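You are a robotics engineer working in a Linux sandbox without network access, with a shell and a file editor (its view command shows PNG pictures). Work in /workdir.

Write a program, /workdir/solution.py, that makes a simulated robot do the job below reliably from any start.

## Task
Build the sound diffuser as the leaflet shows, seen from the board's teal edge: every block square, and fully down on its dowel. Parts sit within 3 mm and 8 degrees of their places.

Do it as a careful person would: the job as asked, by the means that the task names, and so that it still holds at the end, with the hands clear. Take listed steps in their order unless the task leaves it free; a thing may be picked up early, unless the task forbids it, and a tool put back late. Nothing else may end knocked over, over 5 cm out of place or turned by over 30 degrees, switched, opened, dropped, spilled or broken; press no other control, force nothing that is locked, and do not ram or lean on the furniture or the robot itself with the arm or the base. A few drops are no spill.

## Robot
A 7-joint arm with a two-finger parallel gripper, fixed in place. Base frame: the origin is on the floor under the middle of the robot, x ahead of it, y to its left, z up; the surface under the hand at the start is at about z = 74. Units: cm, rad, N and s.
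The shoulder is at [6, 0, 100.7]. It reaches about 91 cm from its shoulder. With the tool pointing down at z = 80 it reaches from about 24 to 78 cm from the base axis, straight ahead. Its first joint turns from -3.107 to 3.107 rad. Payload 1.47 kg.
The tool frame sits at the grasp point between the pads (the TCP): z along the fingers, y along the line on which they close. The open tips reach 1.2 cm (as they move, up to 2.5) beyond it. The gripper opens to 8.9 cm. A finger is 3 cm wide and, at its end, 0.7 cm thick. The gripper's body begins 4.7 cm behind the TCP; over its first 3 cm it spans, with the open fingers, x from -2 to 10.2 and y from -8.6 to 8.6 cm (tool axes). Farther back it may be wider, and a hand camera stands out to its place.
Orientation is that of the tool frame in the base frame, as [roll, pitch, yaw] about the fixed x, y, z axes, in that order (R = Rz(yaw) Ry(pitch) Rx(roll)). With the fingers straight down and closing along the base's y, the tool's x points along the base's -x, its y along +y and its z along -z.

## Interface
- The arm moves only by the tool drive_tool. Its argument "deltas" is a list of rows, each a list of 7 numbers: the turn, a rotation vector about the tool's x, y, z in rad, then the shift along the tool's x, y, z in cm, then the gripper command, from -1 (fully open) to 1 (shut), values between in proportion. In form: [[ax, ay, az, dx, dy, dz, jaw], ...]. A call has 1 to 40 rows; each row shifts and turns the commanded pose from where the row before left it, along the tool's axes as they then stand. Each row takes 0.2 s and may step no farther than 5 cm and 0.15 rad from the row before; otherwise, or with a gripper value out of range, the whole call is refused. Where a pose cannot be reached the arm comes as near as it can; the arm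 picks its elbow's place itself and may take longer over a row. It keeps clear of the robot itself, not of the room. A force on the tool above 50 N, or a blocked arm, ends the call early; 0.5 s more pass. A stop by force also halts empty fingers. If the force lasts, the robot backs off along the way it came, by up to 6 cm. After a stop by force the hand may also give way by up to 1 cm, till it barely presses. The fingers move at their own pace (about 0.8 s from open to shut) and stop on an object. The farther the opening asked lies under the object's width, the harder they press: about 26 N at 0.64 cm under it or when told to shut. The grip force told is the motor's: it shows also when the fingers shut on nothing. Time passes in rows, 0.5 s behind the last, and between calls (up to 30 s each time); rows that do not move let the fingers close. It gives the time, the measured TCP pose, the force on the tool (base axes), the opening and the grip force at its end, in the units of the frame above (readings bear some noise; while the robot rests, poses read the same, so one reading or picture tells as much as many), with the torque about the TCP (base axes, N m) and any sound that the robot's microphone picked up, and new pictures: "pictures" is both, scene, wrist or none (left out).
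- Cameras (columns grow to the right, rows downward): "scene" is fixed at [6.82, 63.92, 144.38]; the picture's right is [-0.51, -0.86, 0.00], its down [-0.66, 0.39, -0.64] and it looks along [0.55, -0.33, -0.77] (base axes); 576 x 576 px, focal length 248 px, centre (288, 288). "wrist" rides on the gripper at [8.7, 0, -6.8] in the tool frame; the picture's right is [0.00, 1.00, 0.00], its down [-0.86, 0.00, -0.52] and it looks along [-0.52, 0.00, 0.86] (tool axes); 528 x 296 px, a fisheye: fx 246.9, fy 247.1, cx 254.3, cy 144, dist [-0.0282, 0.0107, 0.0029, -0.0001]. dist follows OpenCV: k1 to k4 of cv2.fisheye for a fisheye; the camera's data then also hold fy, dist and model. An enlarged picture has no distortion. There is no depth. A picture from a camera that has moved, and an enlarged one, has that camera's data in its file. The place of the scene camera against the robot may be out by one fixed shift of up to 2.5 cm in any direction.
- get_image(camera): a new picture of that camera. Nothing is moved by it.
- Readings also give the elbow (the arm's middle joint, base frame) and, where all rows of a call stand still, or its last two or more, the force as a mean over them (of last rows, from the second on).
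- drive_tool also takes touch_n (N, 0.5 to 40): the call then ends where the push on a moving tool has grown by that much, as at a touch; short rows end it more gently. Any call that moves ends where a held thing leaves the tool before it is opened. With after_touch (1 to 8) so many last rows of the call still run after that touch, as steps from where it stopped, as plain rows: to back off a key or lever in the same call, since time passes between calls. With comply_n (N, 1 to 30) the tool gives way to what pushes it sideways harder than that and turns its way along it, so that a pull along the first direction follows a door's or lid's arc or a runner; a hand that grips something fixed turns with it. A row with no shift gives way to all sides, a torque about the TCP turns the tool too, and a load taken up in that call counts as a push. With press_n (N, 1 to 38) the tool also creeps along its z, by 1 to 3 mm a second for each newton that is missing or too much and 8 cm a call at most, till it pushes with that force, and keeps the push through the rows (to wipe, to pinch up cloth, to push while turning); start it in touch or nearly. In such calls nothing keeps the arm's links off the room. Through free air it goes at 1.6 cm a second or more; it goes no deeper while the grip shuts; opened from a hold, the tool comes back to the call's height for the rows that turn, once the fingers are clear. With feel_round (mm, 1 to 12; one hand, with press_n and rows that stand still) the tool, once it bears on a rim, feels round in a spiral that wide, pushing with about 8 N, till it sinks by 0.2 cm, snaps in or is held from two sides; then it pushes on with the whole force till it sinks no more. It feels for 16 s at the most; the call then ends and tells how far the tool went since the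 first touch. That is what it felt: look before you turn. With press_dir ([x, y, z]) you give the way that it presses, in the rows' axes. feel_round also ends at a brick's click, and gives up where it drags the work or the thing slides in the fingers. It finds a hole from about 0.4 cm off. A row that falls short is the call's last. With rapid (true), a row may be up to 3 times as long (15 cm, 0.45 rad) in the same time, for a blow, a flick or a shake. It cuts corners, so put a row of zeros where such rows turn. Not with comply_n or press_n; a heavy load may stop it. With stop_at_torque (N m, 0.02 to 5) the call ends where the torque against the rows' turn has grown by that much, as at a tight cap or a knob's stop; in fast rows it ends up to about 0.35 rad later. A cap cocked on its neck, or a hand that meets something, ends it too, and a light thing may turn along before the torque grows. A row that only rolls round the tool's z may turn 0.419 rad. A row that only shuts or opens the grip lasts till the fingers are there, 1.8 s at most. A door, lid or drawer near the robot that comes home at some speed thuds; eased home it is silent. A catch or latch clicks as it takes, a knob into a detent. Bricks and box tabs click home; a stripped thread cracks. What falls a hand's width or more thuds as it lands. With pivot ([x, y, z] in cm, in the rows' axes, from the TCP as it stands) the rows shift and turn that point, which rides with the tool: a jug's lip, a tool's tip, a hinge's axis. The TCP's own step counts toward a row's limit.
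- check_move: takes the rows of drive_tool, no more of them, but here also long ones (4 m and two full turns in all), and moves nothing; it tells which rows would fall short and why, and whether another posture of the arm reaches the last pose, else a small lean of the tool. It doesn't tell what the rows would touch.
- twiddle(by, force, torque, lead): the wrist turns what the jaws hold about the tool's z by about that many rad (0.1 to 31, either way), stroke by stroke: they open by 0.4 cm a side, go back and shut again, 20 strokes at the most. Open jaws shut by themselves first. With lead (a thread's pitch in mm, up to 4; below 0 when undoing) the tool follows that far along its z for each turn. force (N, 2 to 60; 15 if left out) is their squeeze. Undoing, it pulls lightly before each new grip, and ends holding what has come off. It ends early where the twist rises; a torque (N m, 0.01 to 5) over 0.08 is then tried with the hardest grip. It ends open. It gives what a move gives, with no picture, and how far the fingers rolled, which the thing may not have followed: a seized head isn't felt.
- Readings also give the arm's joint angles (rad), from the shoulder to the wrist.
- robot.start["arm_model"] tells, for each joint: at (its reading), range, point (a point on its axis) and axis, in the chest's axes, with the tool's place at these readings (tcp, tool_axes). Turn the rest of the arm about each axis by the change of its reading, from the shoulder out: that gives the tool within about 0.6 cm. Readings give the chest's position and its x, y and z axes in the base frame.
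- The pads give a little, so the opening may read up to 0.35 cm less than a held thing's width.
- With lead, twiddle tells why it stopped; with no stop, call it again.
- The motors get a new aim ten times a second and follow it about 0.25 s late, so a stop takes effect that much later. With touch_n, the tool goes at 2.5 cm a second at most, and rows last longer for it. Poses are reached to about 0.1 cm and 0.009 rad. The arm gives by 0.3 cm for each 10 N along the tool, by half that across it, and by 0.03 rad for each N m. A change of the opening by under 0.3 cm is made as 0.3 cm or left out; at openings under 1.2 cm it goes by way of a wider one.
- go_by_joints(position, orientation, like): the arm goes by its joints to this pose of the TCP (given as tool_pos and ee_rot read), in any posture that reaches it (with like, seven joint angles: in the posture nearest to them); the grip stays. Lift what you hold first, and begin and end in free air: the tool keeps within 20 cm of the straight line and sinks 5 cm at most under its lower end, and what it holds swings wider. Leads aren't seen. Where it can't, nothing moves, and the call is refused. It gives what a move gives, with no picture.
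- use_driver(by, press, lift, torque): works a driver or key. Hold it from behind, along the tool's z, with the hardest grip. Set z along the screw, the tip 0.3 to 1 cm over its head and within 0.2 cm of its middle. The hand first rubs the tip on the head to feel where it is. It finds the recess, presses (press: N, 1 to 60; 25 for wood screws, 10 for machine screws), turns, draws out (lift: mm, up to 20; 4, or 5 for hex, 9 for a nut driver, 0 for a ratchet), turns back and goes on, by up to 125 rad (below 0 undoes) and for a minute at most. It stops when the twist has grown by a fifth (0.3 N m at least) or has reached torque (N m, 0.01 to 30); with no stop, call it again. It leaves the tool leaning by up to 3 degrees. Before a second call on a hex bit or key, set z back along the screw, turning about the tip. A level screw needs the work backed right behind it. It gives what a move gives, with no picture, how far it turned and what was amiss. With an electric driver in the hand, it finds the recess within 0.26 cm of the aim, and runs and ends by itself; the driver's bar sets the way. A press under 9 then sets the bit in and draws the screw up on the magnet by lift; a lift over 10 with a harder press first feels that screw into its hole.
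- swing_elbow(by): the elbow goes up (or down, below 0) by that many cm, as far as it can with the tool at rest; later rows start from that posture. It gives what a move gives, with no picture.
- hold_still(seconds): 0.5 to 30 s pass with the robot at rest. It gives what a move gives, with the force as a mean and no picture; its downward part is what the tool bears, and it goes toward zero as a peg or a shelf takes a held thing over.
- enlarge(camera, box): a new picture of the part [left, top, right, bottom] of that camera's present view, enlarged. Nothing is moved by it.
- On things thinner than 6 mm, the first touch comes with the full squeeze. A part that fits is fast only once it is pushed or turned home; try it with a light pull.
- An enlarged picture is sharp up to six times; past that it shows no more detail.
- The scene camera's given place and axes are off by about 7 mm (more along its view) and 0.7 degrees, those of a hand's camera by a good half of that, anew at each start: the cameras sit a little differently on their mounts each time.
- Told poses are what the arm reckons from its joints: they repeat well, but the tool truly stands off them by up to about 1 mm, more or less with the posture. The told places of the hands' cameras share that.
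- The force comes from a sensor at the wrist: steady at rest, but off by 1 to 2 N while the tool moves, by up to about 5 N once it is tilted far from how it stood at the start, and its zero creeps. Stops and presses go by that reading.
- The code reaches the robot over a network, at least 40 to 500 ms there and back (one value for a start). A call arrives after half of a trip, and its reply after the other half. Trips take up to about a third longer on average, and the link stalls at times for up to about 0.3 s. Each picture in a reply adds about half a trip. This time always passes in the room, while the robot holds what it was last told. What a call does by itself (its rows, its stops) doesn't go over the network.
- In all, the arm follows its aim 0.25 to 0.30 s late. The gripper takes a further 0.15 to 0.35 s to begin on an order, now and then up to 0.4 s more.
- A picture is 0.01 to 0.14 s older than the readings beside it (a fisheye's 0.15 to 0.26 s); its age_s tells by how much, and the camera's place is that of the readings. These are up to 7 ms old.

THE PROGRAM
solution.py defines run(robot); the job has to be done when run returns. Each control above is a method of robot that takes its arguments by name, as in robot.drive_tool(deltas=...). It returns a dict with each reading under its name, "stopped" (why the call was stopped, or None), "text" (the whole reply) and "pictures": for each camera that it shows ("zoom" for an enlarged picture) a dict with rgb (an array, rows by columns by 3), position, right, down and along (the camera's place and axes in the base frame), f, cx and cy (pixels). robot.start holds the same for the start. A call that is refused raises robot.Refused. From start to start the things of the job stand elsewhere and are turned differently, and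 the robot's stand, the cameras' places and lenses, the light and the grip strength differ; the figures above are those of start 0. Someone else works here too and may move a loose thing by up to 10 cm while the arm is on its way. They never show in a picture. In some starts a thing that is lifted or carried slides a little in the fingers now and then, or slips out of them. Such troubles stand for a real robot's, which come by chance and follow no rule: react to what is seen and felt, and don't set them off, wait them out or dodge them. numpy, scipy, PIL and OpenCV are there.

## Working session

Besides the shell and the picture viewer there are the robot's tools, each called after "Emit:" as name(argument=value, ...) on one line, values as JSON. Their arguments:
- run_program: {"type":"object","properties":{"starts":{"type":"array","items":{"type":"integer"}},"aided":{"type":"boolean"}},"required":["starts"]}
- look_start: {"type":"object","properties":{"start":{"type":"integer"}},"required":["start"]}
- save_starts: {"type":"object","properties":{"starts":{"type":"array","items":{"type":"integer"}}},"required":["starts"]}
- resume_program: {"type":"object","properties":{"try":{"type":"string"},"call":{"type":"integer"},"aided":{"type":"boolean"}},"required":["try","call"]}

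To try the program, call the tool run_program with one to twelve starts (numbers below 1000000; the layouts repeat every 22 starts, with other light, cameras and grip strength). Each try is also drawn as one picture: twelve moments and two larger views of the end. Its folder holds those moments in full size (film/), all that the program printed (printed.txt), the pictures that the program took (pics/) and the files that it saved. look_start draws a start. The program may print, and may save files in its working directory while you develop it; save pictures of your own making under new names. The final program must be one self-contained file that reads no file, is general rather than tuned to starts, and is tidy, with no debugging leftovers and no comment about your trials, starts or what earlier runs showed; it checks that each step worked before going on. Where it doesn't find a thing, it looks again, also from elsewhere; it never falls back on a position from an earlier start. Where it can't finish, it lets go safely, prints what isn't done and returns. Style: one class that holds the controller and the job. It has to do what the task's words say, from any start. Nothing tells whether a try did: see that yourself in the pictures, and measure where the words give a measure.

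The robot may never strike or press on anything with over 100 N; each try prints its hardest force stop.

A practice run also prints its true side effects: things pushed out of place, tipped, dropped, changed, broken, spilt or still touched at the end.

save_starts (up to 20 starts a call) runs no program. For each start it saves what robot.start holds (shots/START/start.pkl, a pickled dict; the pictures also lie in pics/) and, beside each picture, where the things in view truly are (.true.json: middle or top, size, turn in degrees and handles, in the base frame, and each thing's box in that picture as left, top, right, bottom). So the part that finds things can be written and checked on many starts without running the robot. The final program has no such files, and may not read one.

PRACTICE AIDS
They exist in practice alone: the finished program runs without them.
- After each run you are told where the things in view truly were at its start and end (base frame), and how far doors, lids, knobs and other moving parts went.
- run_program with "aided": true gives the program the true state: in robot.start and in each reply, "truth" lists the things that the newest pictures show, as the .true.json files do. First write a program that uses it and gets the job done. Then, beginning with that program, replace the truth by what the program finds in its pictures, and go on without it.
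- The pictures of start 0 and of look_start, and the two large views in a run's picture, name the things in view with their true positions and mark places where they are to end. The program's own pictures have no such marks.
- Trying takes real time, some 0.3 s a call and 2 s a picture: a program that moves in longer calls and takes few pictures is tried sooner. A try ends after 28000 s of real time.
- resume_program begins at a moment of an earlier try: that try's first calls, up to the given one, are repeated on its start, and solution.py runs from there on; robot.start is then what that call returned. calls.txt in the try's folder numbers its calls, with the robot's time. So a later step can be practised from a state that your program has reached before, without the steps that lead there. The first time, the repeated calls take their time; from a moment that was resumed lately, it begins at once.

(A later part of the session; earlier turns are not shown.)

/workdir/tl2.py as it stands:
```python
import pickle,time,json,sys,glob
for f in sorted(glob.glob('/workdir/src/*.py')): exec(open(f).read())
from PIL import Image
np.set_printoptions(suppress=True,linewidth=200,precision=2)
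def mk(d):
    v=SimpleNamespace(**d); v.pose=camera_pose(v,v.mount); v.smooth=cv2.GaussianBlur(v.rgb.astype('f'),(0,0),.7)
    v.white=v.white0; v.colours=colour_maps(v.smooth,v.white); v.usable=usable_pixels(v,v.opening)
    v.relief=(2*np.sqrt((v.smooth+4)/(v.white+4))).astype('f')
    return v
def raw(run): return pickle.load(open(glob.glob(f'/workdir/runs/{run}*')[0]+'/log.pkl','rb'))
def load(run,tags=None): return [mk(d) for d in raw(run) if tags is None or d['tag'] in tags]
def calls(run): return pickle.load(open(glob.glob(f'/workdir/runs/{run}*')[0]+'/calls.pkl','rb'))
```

```bash
cd /workdir && cp -r src src_v1 && python3 - <<'E'
from tl2 import *
for run in ('010_start0','010_start19'):
    C=calls(run); i=[k for k,c in enumerate(C) if 'left the tool' in str(c.get('stopped'))][0]
    for c in C[i-2:i+2]: print(c['n'],c['by'][1:3],c.get('time'),c.get('tool_pos'),c.get('width'),c.get('gripper_force'),c['args'])
for run in ('010_start14','010_start6'):
    q=np.array([c['joint angles'] for c in calls(run) if 'joint angles' in c]); print(q.min(0),q.max(0))
print([k for k in C[i] if k not in('n','call','by','args')])
E
cat src/e_blocks.py | sed -n 40,140p
```

```text
200 ['drive', 'pick'] 390.5 [44.59, 19.51, 79.47] 6.19 0.0 {'deltas': (6, -0.3932584269662922), 'touch_n': 5}
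201 ['drive', 'set_fingers'] 392.3 [44.57, 19.5, 79.45] 3.99 25.9 {'deltas': (3, 1.0)}
202 ['drive', 'rise'] 393.9 [44.56, 19.51, 88.79] 1.5 2.0 {'deltas': (7, 1.0)}
203 ['look', 'look'] 395.1 [44.55, 19.5, 88.77] 0.0 21.0 {'seconds': 0.6}
156 ['drive', 'set_fingers'] 262.2 [65.73, 33.05, 79.43] 4.0 23.0 {'deltas': (3, 1.0)}
157 ['drive', 'rise'] 264.2 [65.71, 33.06, 92.66] 4.0 23.2 {'deltas': (7, 1.0)}
158 ['drive', 'travel'] 265.9 [53.35, 41.57, 92.61] 0.0 15.8 {'deltas': (5, 1.0)}
159 ['look', 'look'] 267.0 [53.34, 41.52, 92.64] 0.0 16.8 {'seconds': 0.6}
[-0.12 -0.53 -0.27  0.62 -0.56 -0.45 -2.29] [1.45 1.47 1.18 2.45 0.92 1.58 2.42]
[-2.88 -1.49 -0.58  0.62 -0.41 -0.55 -2.48] [1.34 1.21 2.67 2.78 2.07 1.65 2.4 ]
['stopped', 'text', 'time', 'tool_pos', 'ee_rot', 'contact_force', 'torque', 'width', 'gripper_force', 'joint angles', 'elbow', "joints allow a turn about the tool's z of", 'chest position', 'chest axes', 'heard', 'stopped in row 5']

def colour_share(views, colour, pose, boxes=()):
    """How much of a block's place shows its colour, and how many views show that place."""
    points = place(pose, lattice(*[[-0.7, 0, 0.7]] * 3).reshape(-1, 3) * half_size(colour))
    values = [sample(view.colours[colour], project(view, points)[None])[0][~unseen(view, points, boxes)]
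              for view in views]
    values = np.concatenate(values)
    return values.sum() / max(len(values), 1), len(values) / len(points)


def fit_block(views, colour, pose, free, reaches, boxes=()):
    """Fits a block to its edges. Returns the pose and the share of the edges in sight that were met."""
    pose = fit_pose(views, pose, free, reaches,
                    lambda view, pose, reach: block_marks(view, colour, pose, reach, boxes)[0])
    met = np.concatenate([block_marks(view, colour, pose, 0.15, boxes)[1] for view in views])
    return pose, met.sum() / max(len(met), 25)


def fit_board(view, board, built, boxes):
    """Fits the board to its outline and to the blocks on it."""
    def measure(view, pose, reach):
        blocks = [(block, compose(pose, compose(invert(board), block.pose))) for block in built]
        marks = [board_marks(view, pose, reach, boxes + [solid(block) for block in built])]
        for block, moved in blocks:
            others = boxes + [solid(other) for other in built if other is not block]
            found = block_marks(view, block.colour, moved, min(reach, 0.15), others)[0]
            found[:, :3] = local(pose, place(moved, found[:, :3]))
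            marks.append(found[::3])
        return np.vstack(marks)

    return fit_pose([view], board, ON_TABLE, (0.4, 0.2, 0.15), measure, stiffness=np.array([15, 15, 300]))


def colour_spots(views, colour, ground, heights):
    """Places where the views show the colour at all of these heights, the likeliest first."""
    total, count = 0.0, 0.0
    for view in views:
        pixels = [project(view, ground + z * UP) for z in heights]
        seen = np.min([sample(view.usable, p) for p in pixels], 0)
        seen *= (unit(view.pose[0] - ground)[..., 2] ** 2).astype(np.float32)
        total = total + seen * np.min([sample(view.colours[colour], p) for p in pixels], 0)
        count = count + seen
    share = (total / np.maximum(count, 0.15)).astype(np.float32)
    step = ground[1, 0, 0] - ground[0, 0, 0]
    radius = np.linalg.norm(table_map([0, 0], 11 * step, step)[..., :2], axis=-1)
    core, ring = radius < 1.9, (radius > 3.0) & (radius < 4.2)
    score = cv2.filter2D(share, -1, core / core.sum() - 0.7 * ring / ring.sum())
    peaks = (score > 0.25) & (score == cv2.dilate(score, np.ones((9, 9))))
    return ground[peaks][np.argsort(-score[peaks])]


def solid(block):
    return block.pose, half_size(block.colour)


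def find_blocks(views, ground, allowed, fixed=()):
    """The blocks that stand on this part of the table; fixed are boxes that may hide them."""
    found = []
    for colour, height in HEIGHT.items():
        for spot in colour_spots(views, colour, ground, (0.3, height / 2, height - 0.3))[:12]:
            if not allowed(spot):
                continue
            near = sorted(views, key=lambda view: -sight_of(view, spot + height / 2 * UP))[:3]
            tries = [fit_block(near, colour, (spot + height / 2 * UP, spin(yaw)), ON_TABLE,
                               (0.8, 0.5), fixed) for yaw in np.radians([0, 22, 45, 67])]
            pose = max(tries, key=lambda pair: pair[1])[0]
            found.append(SimpleNamespace(colour=colour, pose=pose, views=near, score=0.0))
    for _ in range(2):
        sure = [block for block in found if block.score > SURE]
        for block in found:
            boxes = [*fixed, *(solid(other) for other in sure
                               if 4 < apart(other.pose[0], block.pose[0]) < 20)]
            block.pose, met = fit_block(block.views, block.colour, block.pose, ON_TABLE, (0.3, 0.2), boxes)
            block.met, block.share = met, colour_share(block.views, block.colour, block.pose, boxes)[0]
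            block.score = met * np.sqrt(block.share)
    kept = []
    for block in sorted(found, key=lambda block: -block.score):
        if block.score > SURE and all(apart(block.pose[0], other.pose[0]) > 3.6 for other in kept):
            kept.append(block)
    return kept


def sight_of(view, point):
    """How well a view shows a point: from near, from above and not past the hand."""
    points = point + box_corners([-2, -2, -1], [2, 2, 1])
    line = view.pose[0] - point
    return (~unseen(view, points, ())).mean() ** 2 * view.focal[0] * line[2] / (line @ line)
```

```bash
cd /workdir && ls && wc -l src/*.py && cat src/a_head.py src/b_geom.py src/c_pics.py
```

```text
__pycache__
c1.py
dev.py
g1.py
g2.py
g3.py
lib0.py
lm.py
lm2.py
m1.py
m2.py
mk.sh
mkdb.py
mont.py
p1.py
p2.py
p3.py
p4.py
pics
runs
shots
solution.py
src
src_v1
start0
t2.py
t3.py
t4.py
t_board.py
t_cal.py
t_hand.py
t_leaf.py
t_load.py
t_plan.py
tl.py
tl2.py
tmp
tr.sh
x1.py
   41 src/a_head.py
  120 src/b_geom.py
  151 src/c_pics.py
   74 src/d_board.py
  128 src/e_blocks.py
   74 src/f_leaf.py
  485 src/k_class.py
 1073 total
"""Builds the sound diffuser: reads the leaflet, then sets each block on its dowel, lowest first.

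Lengths are in cm and angles in rad, in the robot's base frame unless said otherwise.
A pose is a pair (position, rotation matrix).
"""
import itertools
from types import SimpleNamespace

import cv2
import numpy as np
from scipy.optimize import least_squares
from scipy.spatial.transform import Rotation

# The kit. The board's frame lies on its top, amid the dowels; y points away from the teal edge.
HEIGHT = {"blue": 2.54, "red": 5.08, "brown": 7.62, "tan": 10.16}  # in the order of the steps
SIDE, BEVEL = 4.0, 0.1
COLUMNS, ROWS, PITCH = 5, 4, 4.15
BOARD_HALF, BOARD_FAR, BOARD_NEAR, TEAL_INNER = 11.6, 9.58, -9.67, -8.73
BOARD_THICK, DOWEL_HEIGHT, DOWEL_RADIUS = 1.5, 1.2, 0.4
LEAFLET_EXTENT = np.array([[-2.82, -0.55, -1.5], [0.7, 2.0, 0.03]])  # in widths of its plan

# The robot and its table.
TABLE_Z = 74.0
UP = np.array([0.0, 0.0, 1.0])
FULL_OPENING = 8.9
ARM_REACH, HAND_LENGTH, WRIST_OFFSET = 64.3, 24.7, 7.6  # shoulder to wrist, and on to the TCP
TWIST_LIMIT = 2.6  # of the hand, against the arm's bearing
HAND_BOXES = np.array([  # palm, body, plug box, camera and its stalk, in the tool's frame
    [[-2.2, -4.8, -8.0], [2.2, 4.8, -4.7]], [[-4.2, -5.2, -30.0], [4.2, 5.2, -7.7]],
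    [[-6.3, -2.4, -15.0], [-3.0, 2.4, -9.2]], [[7.0, -1.6, -9.8], [11.0, 1.6, -5.2]],
    [[3.0, -1.0, -15.0], [10.0, 1.0, -8.0]]])


# How the blocks are handled.
CRUISE_Z = TABLE_Z + BOARD_THICK + max(HEIGHT.values()) + 1.6  # nothing travels lower than this
GRIP_DEPTH = 2.0  # of the fingertips, under a block's top
RELEASE_OPENING = 5.2
ON_TABLE = np.eye(6)[[0, 1, 5]]  # the ways in which a block can move on the table
SURE = 0.5  # the share of a block's edges and colour that a picture has to show
WIDE = (106, 0, 402, 296)  # the middle of the wrist camera's picture

# ---------------------------------------------------------------- geometry

def wrap(angle, period=2 * np.pi):
    return (angle + period / 2) % period - period / 2


def unit(v):
    return v / np.maximum(np.linalg.norm(v, axis=-1, keepdims=True), 1e-9)


def apart(point, other):
    """The distance between two points, seen from above."""
    return np.hypot(point[0] - other[0], point[1] - other[1])


def turn(vector):
    return cv2.Rodrigues(np.asarray(vector, float))[0]


def spin(yaw):
    return turn([0.0, 0.0, yaw])


def heading(yaw):
    return np.array([np.cos(yaw), np.sin(yaw), 0.0])


def yaw_of(vector):
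    return np.arctan2(vector[1], vector[0])


def hand_axes(yaw, tilt=0.0):
    """Fingers down with the camera toward yaw; tilt leans the fingers toward the camera's side."""
    return spin(yaw) @ np.diag([1.0, -1.0, -1.0]) @ turn([0.0, tilt, 0.0])


def hand_angles(axes):
    """The yaw and tilt that hand_axes takes."""
    yaw = yaw_of(axes[:, 1]) + np.pi / 2
    return yaw, np.arctan2(axes[:, 2] @ heading(yaw), -axes[2, 2])


def place(pose, points):
    return np.asarray(points) @ pose[1].T + pose[0]


def local(pose, points):
    return (np.asarray(points) - pose[0]) @ pose[1]


def compose(outer, inner):
    return place(outer, inner[0]), outer[1] @ inner[1]


def invert(pose):
    return -pose[0] @ pose[1], pose[1].T


def nudge(pose, change):
    """The pose shifted by change[:3] and turned by change[3:], in the axes it is given in."""
    return pose[0] + change[:3], turn(change[3:6]) @ pose[1]


def lattice(*axes):
    return np.stack(np.meshgrid(*axes, indexing="ij"), -1)


def box_corners(low, high):
    return np.array(list(itertools.product(*zip(low, high))), float)


def box_distance(points, low, high):
    """Distance of points from a box along the axes; below 0 inside."""
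    beyond = np.maximum(low - points, points - high)
    return np.linalg.norm(np.maximum(beyond, 0), axis=-1) + np.minimum(beyond.max(-1), 0)


def boxed(pose, low, high):
    """A box, as its middle's pose and half its size, from its bounds in a frame."""
    return (place(pose, (low + high) / 2), pose[1]), (high - low) / 2


def gaps(boxes, others):
    """For each of the others, at least how far it is from the nearest of the boxes."""
    (middle, axes, half), (middle2, axes2, half2) = (
        map(np.array, zip(*[(pose[0], pose[1].T, half) for pose, half in group]))
        for group in (boxes, others))
    between = (middle[:, None] - middle2)[:, :, None]
    axes, axes2 = np.broadcast_arrays(axes[:, None], axes2)
    crossed = np.cross(axes[:, :, :, None], axes2[:, :, None]).reshape(*axes.shape[:2], 9, 3)
    lines = unit(np.concatenate([axes, axes2, crossed, between], 2) + 1e-6).swapaxes(2, 3)
    depth = half[:, None, None] @ np.abs(axes @ lines) + half2[:, None] @ np.abs(axes2 @ lines)
    return (np.abs(between @ lines) - depth).max((2, 3)).min(0)


def half_size(colour):
    return np.array([SIDE, SIDE, HEIGHT[colour]]) / 2


def cell_centre(cell):
    column, row = cell
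    return np.array([(column - (COLUMNS - 1) / 2) * PITCH, (row - (ROWS - 1) / 2) * PITCH, 0.0])


def tip_reach(opening):
    """How far the fingertips stand beyond the TCP: the fingers swing on 5.5 cm links."""
    return np.sqrt(5.5 ** 2 - (opening / 2 - 0.9) ** 2) - 3.0


def finger_boxes(opening):
    """Boxes (low, high), in the tool's frame, round both fingers and their links."""
    y, z = opening / 2, tip_reach(opening)
    one = [([-1.5, y, z - 1.5], [1.5, y + 0.7, z]),
           ([-1.5, y, z - 4.2], [1.5, y + 1.3, z - 1.5]),
           ([-1.6, y + 0.4, z - 6.0], [1.6, y + 2.4, z - 3.6]),
           ([-1.6, y + 0.4, z - 11.0], [1.6, y + 4.2, z - 5.4])]
    other = [([low[0], -high[1], low[2]], [high[0], -low[1], high[2]]) for low, high in one]
    return np.array(one + other)


# ---------------------------------------------------------------- pictures

def project(view, points):
    """Pixel (column, row) of each point; far outside the picture for those behind the camera."""
    q = local(view.pose, points)
    ahead = np.maximum(q[..., 2], 1e-3)
    if view.dist is None:
        scale = 1 / ahead
    else:
        radius = np.maximum(np.hypot(q[..., 0], q[..., 1]), 1e-9)
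        angle = np.arctan2(radius, ahead)
        scale = angle * np.polyval([*view.dist[::-1], 1.0], angle ** 2) / radius
    return q[..., :2] * scale[..., None] * view.focal + view.centre


def rays(view, pixels):
    """Unit directions through pixels."""
    q = (np.asarray(pixels, float) - view.centre) / view.focal
    if view.dist is not None:
        bent = np.maximum(np.linalg.norm(q, axis=-1), 1e-9)
        angle = bent
        for _ in range(5):
            angle = bent / np.polyval([*view.dist[::-1], 1.0], angle ** 2)
        q = q * (np.tan(np.minimum(angle, 1.5)) / bent)[..., None]
    return unit(np.concatenate([q, np.ones_like(q[..., :1])], -1)) @ view.pose[1].T


def sample(image, pixels):
    """The image's values at pixels (an array of rows by columns by 2); 0 outside of it."""
    pixels = np.clip(pixels, -9, 9999).astype(np.float32)
    return cv2.remap(image, pixels[..., 0], pixels[..., 1], cv2.INTER_LINEAR)


def ramp(x, zero, one):
    return np.clip((x - zero) / (one - zero), 0, 1)


def band(x, low, high, soft):
    return ramp(x, low - soft, low + soft) * ramp(x, high + soft, high - soft)


def guess_white(rgb):
    """The colour of the brighter grey things among these pixels."""
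    pixels = rgb.reshape(-1, 3).astype(np.float32)
    bright = pixels.mean(1)
    grey = pixels.min(1) > 0.7 * pixels.max(1)
    grey &= bright >= np.percentile(bright[grey], 65) if grey.any() else True
    return np.median(pixels[grey], 0) if grey.any() else np.full(3, 180.0)


def tones(rgb, white):
    """Hue (degrees), chroma and lightness from the logarithms of a colour, against white."""
    red, green, blue = np.moveaxis(np.log((rgb + 4.0) / (white + 4.0)).astype(np.float32), -1, 0)
    warm, yellow = red - green, green - blue
    return (np.degrees(np.arctan2(yellow, warm)), np.hypot(warm, yellow),
            np.maximum(red, np.maximum(green, blue)))


def colour_maps(rgb, white):
    """For each of the kit's colours, how well each pixel fits it (0 to 1)."""
    hue, chroma, light = tones(rgb, white)
    return {
        "blue": band(hue, -158, -100, 8) * ramp(chroma, 0.08, 0.2),
        "red": band(hue, -12, 22, 4) * ramp(chroma + 0.25 * light, 0.08, 0.2),
        "brown": (band(hue, 12, 52, 5) * band(chroma, 0.1, 0.55, 0.04) * ramp(light, -0.35, -0.6)),
        "tan": band(hue, 52, 80, 5) * ramp(chroma, 0.24, 0.32) * ramp(light, -1.5, -1.2),
        "teal": band(hue % 360, 150, 200, 10) * ramp(chroma, 0.08, 0.3),
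    }


def usable_pixels(view, opening):
    """1 where the picture shows the room, 0 where it shows the hand or the lens's dark rim."""
    mask = np.ones(view.rgb.shape[:2], np.uint8)
    if view.dist is not None:
        mask[cv2.blur(view.rgb, (5, 5)).max(2) < 8] = 0
    for low, high in [*finger_boxes(opening), HAND_BOXES[0]]:
        corners = place(view.hand, box_corners(np.maximum(low, [-9, -9, -6]), high))
        outline = np.clip(project(view, corners), -3000, 3000).astype(np.int32)
        cv2.fillConvexPoly(mask, cv2.convexHull(outline), 0)
    mask[[0, -1]] = mask[:, [0, -1]] = 0
    return cv2.erode(mask, np.ones((5, 5))).astype(np.float32)


def camera_pose(view, mount):
    """Where the camera truly was, given its mount's error."""
    return compose(view.told, (mount[:3], turn(mount[3:])))


def unseen(view, points, boxes):
    """Which points lie outside the picture, behind the hand or behind one of the boxes."""
    hidden = sample(view.usable, project(view, points)[None])[0] < 0.99
    for pose, half in boxes:
        eye = local(pose, view.pose[0])
        step = local(pose, points) - eye
        step = np.where(np.abs(step) < 1e-9, 1e-9, step)
        first, second = (-half - eye) / step, (half - eye) / step
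        enter, leave = np.minimum(first, second).max(1), np.maximum(first, second).min(1)
        hidden |= (enter < leave) & (enter < 0.99) & (leave > 0)
    return hidden


def find_edges(view, image, points, tangents, reach, signs=None):
    """Searches across each projected edge point, reach cm either way, for a step in the image.

    With signs, only a step of that sign counts (toward the tangent's right, in the picture).
    Returns the steps' pixels, the search directions, the steps' heights and their offsets.
    """
    pixels = project(view, points)
    across = unit(project(view, points + 0.05 * tangents) - pixels) @ [[0, 1], [-1, 0]]
    span = max(reach * view.focal[0] / np.linalg.norm(points - view.pose[0], axis=1).mean(), 2.0)
    offsets = np.arange(-np.ceil(span) - 1.5, np.ceil(span) + 1.6, 0.5)
    profile = sample(image, pixels[:, None] + across[:, None] * offsets[:, None])
    slope = profile[:, 4:] - profile[:, :-4]
    offsets = offsets[2:-2]
    step = np.linalg.norm(slope, axis=-1) if signs is None else slope * signs[:, None]
    peaks = (step[:, 1:-1] > step[:, :-2]) & (step[:, 1:-1] >= step[:, 2:])
    merit = peaks * np.sqrt(np.maximum(step[:, 1:-1], 0)) / (1 + (offsets[1:-1] / span) ** 2)
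    index, best = np.arange(len(points)), merit.argmax(1) + 1
    before, at, after = (step[index, best + k] for k in (-1, 0, 1))
    bend = np.minimum(before - 2 * at + after, -1e-6)
    offset = offsets[best] + np.clip(0.25 * (before - after) / bend, -0.5, 0.5)
    return pixels + across * offset[:, None], across, at * (merit.max(1) > 0), offset


def mark_errors(view, pose, marks):
    """How many pixels each mark lies from the edge point that it belongs to."""
    return ((project(view, place(pose, marks[:, :3])) - marks[:, 3:5]) * marks[:, 5:7]).sum(1)


def fit_pose(views, pose, free, reaches, measure, stiffness=0.3):
    """Moves a thing along the free directions (rows of six, as nudge takes them) onto its edges.

    measure(view, pose, reach) gives the marks; stiffness is in pixels for each cm or rad.
    """
    x = np.zeros(len(free))
    prior = np.eye(len(free)) * stiffness ** 2

    def errors(x):
        moved = nudge(pose, x @ free)
        return np.concatenate([mark_errors(view, moved, found) for view, found in zip(views, marks)])

    for reach in reaches:
        marks = [measure(view, nudge(pose, x @ free), reach) for view in views]
        left = errors(x)
        slopes = np.column_stack([(errors(x + 1e-3 * d) - left) / 1e-3 for d in np.eye(len(x))])
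        change = np.zeros(len(x))
        for scale in (8, 4, 2, 1, 0.7, 0.7):
            weighted = slopes.T / (1 + ((left + slopes @ change) / scale) ** 2)
            change = -np.linalg.solve(weighted @ slopes + prior, weighted @ left + prior @ x)
        x += change
    return nudge(pose, x @ free)
```

```bash
cd /workdir && cat src/d_board.py src/e_blocks.py src/f_leaf.py
```

```text
# ---------------------------------------------------------------- the board

def table_map(centre, radius, step):
    """A square of points on the table."""
    line = np.arange(-radius, radius + step / 2, step)
    return lattice(centre[0] + line, centre[1] + line, [TABLE_Z])[:, :, 0]


def spot_board(view, centre):
    """The board's rough pose, as a wooden rectangle with a teal edge, or None."""
    step = 0.6
    ground = table_map(centre, 80, step) + BOARD_THICK * UP
    pixels = project(view, ground)
    wood, teal = (sample(view.colours[name], pixels) for name in ("tan", "teal"))
    teal = cv2.dilate(teal, np.ones((2, 2)))
    patch = table_map([0, 0], 30 * step, step)
    best, found = 0.5, None
    for yaw in np.radians(np.arange(0, 360, 4)):
        x, y, _ = np.moveaxis(patch @ spin(yaw), -1, 0)
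        beyond = np.maximum(np.abs(x) - BOARD_HALF, np.maximum(y - BOARD_FAR, TEAL_INNER - y))
        inside, round_it = beyond < 0, (beyond > 0) & (beyond < 2)
        stripe = (np.abs(x) < BOARD_HALF) & (y > BOARD_NEAR) & (y < TEAL_INNER)
        wooden = cv2.filter2D(wood, -1, inside / inside.sum() - round_it / round_it.sum())
        score = wooden * np.sqrt(np.maximum(cv2.filter2D(teal, -1, stripe / stripe.sum()), 0))
        if score.max() > best:
            best = score.max()
            found = ground[np.unravel_index(score.argmax(), score.shape)], spin(yaw)
    return found


def board_marks(view, board, reach, boxes):
    """Measures the outline of the board's top: points on the board, pixels and directions."""
    x, inset = BOARD_HALF, BOARD_HALF - 0.8
    lines = [((x, TEAL_INNER), (x, BOARD_FAR), 0), ((x, BOARD_FAR), (-x, BOARD_FAR), 0),
             ((-x, BOARD_FAR), (-x, TEAL_INNER), 0), ((-inset, TEAL_INNER), (inset, TEAL_INNER), 1)]
    rgb = view.smooth / view.white * 200
    images = [rgb[..., 0] - rgb[..., 2], rgb[..., 0] - rgb[..., 1]]
    eye, marks = local(board, view.pose[0]), []
    for start, end, striped in lines:
        start, end = np.array([*start, 0.0]), np.array([*end, 0.0])
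        points, tangent = np.linspace(start, end, 42)[1:-1], unit(end - start)
        if not striped and (eye - start) @ np.cross(tangent, UP) > 0:
            continue  # the side's wood, not the top's, would make this outline
        points = points[~unseen(view, place(board, points), boxes)]
        if len(points):
            pixels, across, step, _ = find_edges(view, images[striped].astype(np.float32),
                                                 place(board, points), board[1] @ tangent, reach,
                                                 -np.ones(len(points)))
            marks.append(np.hstack([points, pixels, across])[step > 6])
    return np.vstack(marks) if marks else np.zeros((0, 7))


def calibrate(views, rough):
    """Fits the camera's mount and the board's pose to views from all round.

    Returns these and the median error in pixels.
    """
    spread = np.array([0.4] * 3 + [0.007] * 3 + [9, 9, 0.1, 0.002, 0.002, 1])

    def errors(x):
        for view in views:
            view.pose = camera_pose(view, x[:6])
        return np.concatenate([mark_errors(view, nudge(rough, x[6:]), found)
                               for view, found in zip(views, marks)] + [2 * x / spread])

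    x, marks = np.zeros(12), []
    for reach in (1.5, 0.7, 0.3, 0.15):
        errors(x)
        marks = [board_marks(view, nudge(rough, x[6:]), reach, ()) for view in views]
        x = least_squares(errors, x, x_scale=spread, loss="soft_l1", f_scale=0.5, max_nfev=25).x
    left = np.abs(errors(x)[:-12])
    return x[:6], nudge(rough, x[6:]), np.median(left) if len(left) > 300 else np.inf


# ---------------------------------------------------------------- blocks

def block_edges(view, pose, half):
    """Points and tangents along the edges of a block that face the camera, in the block's frame."""
    eye, core = local(pose, view.pose[0]), half - BEVEL
    points, tangents = [], []
    for along, one, two in ((0, 1, 2), (1, 2, 0), (2, 0, 1)):
        tangent = np.eye(3)[along]
        line = np.linspace(0.35 - half[along], half[along] - 0.35, int(3.5 * half[along]) + 1)
        for signs in itertools.product((-1, 1), repeat=2):
            outward = np.zeros(3)
            outward[[one, two]] = signs
            sight = unit((eye - outward * half) * (1 - tangent))
            facing = (sight * outward)[[one, two]]
            if facing.max() < 0.08:
                continue
            if facing.min() < 0.08:  # an outline: the line of sight grazes the rounded edge
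                normal = np.cross(tangent, sight)
                normal *= np.sign(normal @ outward)
            else:
                normal = unit(outward)
            points.append(outward * core + BEVEL * normal + line[:, None] * tangent)
            tangents.append(np.tile(tangent, (len(line), 1)))
    return np.vstack(points), np.vstack(tangents)


def block_marks(view, colour, pose, reach, boxes):
    """Measures a block's edges. Also gives, for each edge point in sight, whether it was met."""
    points, tangents = block_edges(view, pose, half_size(colour))
    seen = ~unseen(view, place(pose, points), boxes)
    if seen.sum() < 4:
        return np.zeros((0, 7)), np.zeros(0, bool)
    points, tangents = points[seen], tangents[seen]
    pixels, across, step, offset = find_edges(view, view.relief, place(pose, points),
                                              tangents @ pose[1].T, reach)
    distance = np.linalg.norm(pose[0] - view.pose[0])
    met = (step > 0.07) & (np.abs(offset) < 0.6 + 0.1 * view.focal[0] / distance)
    return np.hstack([points, pixels, across])[step > 0.04], met


def colour_share(views, colour, pose, boxes=()):
    """How much of a block's place shows its colour, and how many views show that place."""
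    points = place(pose, lattice(*[[-0.7, 0, 0.7]] * 3).reshape(-1, 3) * half_size(colour))
    values = [sample(view.colours[colour], project(view, points)[None])[0][~unseen(view, points, boxes)]
              for view in views]
    values = np.concatenate(values)
    return values.sum() / max(len(values), 1), len(values) / len(points)


def fit_block(views, colour, pose, free, reaches, boxes=()):
    """Fits a block to its edges. Returns the pose and the share of the edges in sight that were met."""
    pose = fit_pose(views, pose, free, reaches,
                    lambda view, pose, reach: block_marks(view, colour, pose, reach, boxes)[0])
    met = np.concatenate([block_marks(view, colour, pose, 0.15, boxes)[1] for view in views])
    return pose, met.sum() / max(len(met), 25)


def fit_board(view, board, built, boxes):
    """Fits the board to its outline and to the blocks on it."""
    def measure(view, pose, reach):
        blocks = [(block, compose(pose, compose(invert(board), block.pose))) for block in built]
        marks = [board_marks(view, pose, reach, boxes + [solid(block) for block in built])]
        for block, moved in blocks:
            others = boxes + [solid(other) for other in built if other is not block]
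            found = block_marks(view, block.colour, moved, min(reach, 0.15), others)[0]
            found[:, :3] = local(pose, place(moved, found[:, :3]))
            marks.append(found[::3])
        return np.vstack(marks)

    return fit_pose([view], board, ON_TABLE, (0.4, 0.2, 0.15), measure, stiffness=np.array([15, 15, 300]))


def colour_spots(views, colour, ground, heights):
    """Places where the views show the colour at all of these heights, the likeliest first."""
    total, count = 0.0, 0.0
    for view in views:
        pixels = [project(view, ground + z * UP) for z in heights]
        seen = np.min([sample(view.usable, p) for p in pixels], 0)
        seen *= (unit(view.pose[0] - ground)[..., 2] ** 2).astype(np.float32)
        total = total + seen * np.min([sample(view.colours[colour], p) for p in pixels], 0)
        count = count + seen
    share = (total / np.maximum(count, 0.15)).astype(np.float32)
    step = ground[1, 0, 0] - ground[0, 0, 0]
    radius = np.linalg.norm(table_map([0, 0], 11 * step, step)[..., :2], axis=-1)
    core, ring = radius < 1.9, (radius > 3.0) & (radius < 4.2)
    score = cv2.filter2D(share, -1, core / core.sum() - 0.7 * ring / ring.sum())
    peaks = (score > 0.25) & (score == cv2.dilate(score, np.ones((9, 9))))
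    return ground[peaks][np.argsort(-score[peaks])]


def solid(block):
    return block.pose, half_size(block.colour)


def find_blocks(views, ground, allowed, fixed=()):
    """The blocks that stand on this part of the table; fixed are boxes that may hide them."""
    found = []
    for colour, height in HEIGHT.items():
        for spot in colour_spots(views, colour, ground, (0.3, height / 2, height - 0.3))[:12]:
            if not allowed(spot):
                continue
            near = sorted(views, key=lambda view: -sight_of(view, spot + height / 2 * UP))[:3]
            tries = [fit_block(near, colour, (spot + height / 2 * UP, spin(yaw)), ON_TABLE,
                               (0.8, 0.5), fixed) for yaw in np.radians([0, 22, 45, 67])]
            pose = max(tries, key=lambda pair: pair[1])[0]
            found.append(SimpleNamespace(colour=colour, pose=pose, views=near, score=0.0))
    for _ in range(2):
        sure = [block for block in found if block.score > SURE]
        for block in found:
            boxes = [*fixed, *(solid(other) for other in sure
                               if 4 < apart(other.pose[0], block.pose[0]) < 20)]
            block.pose, met = fit_block(block.views, block.colour, block.pose, ON_TABLE, (0.3, 0.2), boxes)
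            block.met, block.share = met, colour_share(block.views, block.colour, block.pose, boxes)[0]
            block.score = met * np.sqrt(block.share)
    kept = []
    for block in sorted(found, key=lambda block: -block.score):
        if block.score > SURE and all(apart(block.pose[0], other.pose[0]) > 3.6 for other in kept):
            kept.append(block)
    return kept


def sight_of(view, point):
    """How well a view shows a point: from near, from above and not past the hand."""
    points = point + box_corners([-2, -2, -1], [2, 2, 1])
    line = view.pose[0] - point
    return (~unseen(view, points, ())).mean() ** 2 * view.focal[0] * line[2] / (line @ line)


# ---------------------------------------------------------------- the leaflet

def quadrangles(view):
    """The corners, as rays, of each dark four-sided patch; clockwise in the picture."""
    light = np.log(view.smooth + 4).mean(2)
    paper = cv2.morphologyEx(light, cv2.MORPH_CLOSE, np.ones((151, 151)))
    mask = cv2.morphologyEx(np.uint8(light < paper - 0.28), cv2.MORPH_OPEN, np.ones((4, 4)))
    for outline in cv2.findContours(mask, cv2.RETR_LIST, cv2.CHAIN_APPROX_NONE)[0]:
        hull = cv2.convexHull(outline)
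        corners = cv2.approxPolyDP(hull, 0.04 * cv2.arcLength(hull, True), True)[:, 0]
        if len(corners) != 4 or cv2.contourArea(outline) < max(700, 0.85 * cv2.contourArea(hull)):
            continue
        corners, rim, sides = rays(view, corners), rays(view, outline[:, 0]), []
        for start, end in zip(corners, np.roll(corners, -1, 0)):
            side = unit(np.cross(start, end))
            for share in (0.1, 0.04):
                on_it = rim[np.abs(rim @ side) < share * np.linalg.norm(end - start)]
                side = np.linalg.eigh(on_it.T @ on_it)[1][:, 0]
            sides.append(side)
        corners = unit(np.cross(np.roll(sides, 1, 0), sides))
        yield corners * np.sign(corners @ rim[0])[:, None]


def read_panel(view):
    """Reads the leaflet's picture from above: the colour for each cell, and the corners' rays."""
    outline = [(-BOARD_HALF, BOARD_FAR), (BOARD_HALF, BOARD_FAR),
               (BOARD_HALF, BOARD_NEAR), (-BOARD_HALF, BOARD_NEAR)]
    cells = list(itertools.product(range(COLUMNS), range(ROWS)))
    patch = lattice(*[np.linspace(-0.9, 0.9, 4)] * 2).reshape(-1, 2)
    spots = np.array([cell_centre(cell)[:2] + patch for cell in cells])
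    margins = lattice(np.linspace(-9, 9, 16), [BOARD_FAR - 0.6, BOARD_NEAR + 0.6]).swapaxes(0, 1)
    for corners in quadrangles(view):
        for first in range(4):
            ordered = np.roll(corners, -first, 0)
            warp = cv2.getPerspectiveTransform(np.float32(outline),
                                               np.float32(project(view, view.pose[0] + ordered)))
            pixels = cv2.perspectiveTransform(np.vstack([spots, margins]), warp)
            shades = np.log((sample(view.smooth, pixels) + 4) / (view.white + 4))
            *colours, wood, stripe = np.median(shades, 1)
            uneven = shades[:-2].std(1).max()
            if uneven > 0.15 or stripe[0] > stripe[1] or wood[0] < wood[1]:
                continue
            plan = {cell: name for cell, shade in zip(cells, colours) if (name := printed_colour(shade, colours))}
            if set(plan.values()) == set(HEIGHT):
                return SimpleNamespace(plan=plan, corners=ordered, eye=view.pose[0], uneven=uneven, colours=np.array(colours), wood=wood)
    return None


def printed_colour(shade, shades):
    """The block that a cell of the picture stands for; None for the bare board."""
    red, green, blue = shade
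    if blue > red:
        return "blue"
    if red - green > 0.3 and red - green > 3 * (green - blue):
        return "red"
    level = green - max(other[1] for other in shades)
    return "tan" if level > -0.15 else "brown" if level < -0.62 else None


def meeting_point(eyes, directions):
    """The point nearest to all of these lines."""
    across = np.eye(3) - directions[:, :, None] * directions[:, None]
    return np.linalg.solve(across.sum(0), np.einsum("nij,nj->i", across, eyes))


def leaflet_box(panels):
    """A box round the leaflet and its prop, from readings of its picture at two or more places."""
    eyes = np.array([panel.eye for panel in panels])
    corners = np.array([meeting_point(eyes, np.array([panel.corners[k] for panel in panels]))
                        for k in range(4)])
    right = (corners[1] + corners[2] - corners[0] - corners[3]) * [1, 1, 0] / 2
    out = unit(np.cross(right, corners[0] + corners[1] - corners[2] - corners[3]))
    sheet = corners.mean(0), np.column_stack([unit(right), np.cross(out, unit(right)), out])
    return boxed(sheet, *LEAFLET_EXTENT * np.linalg.norm(right))
```

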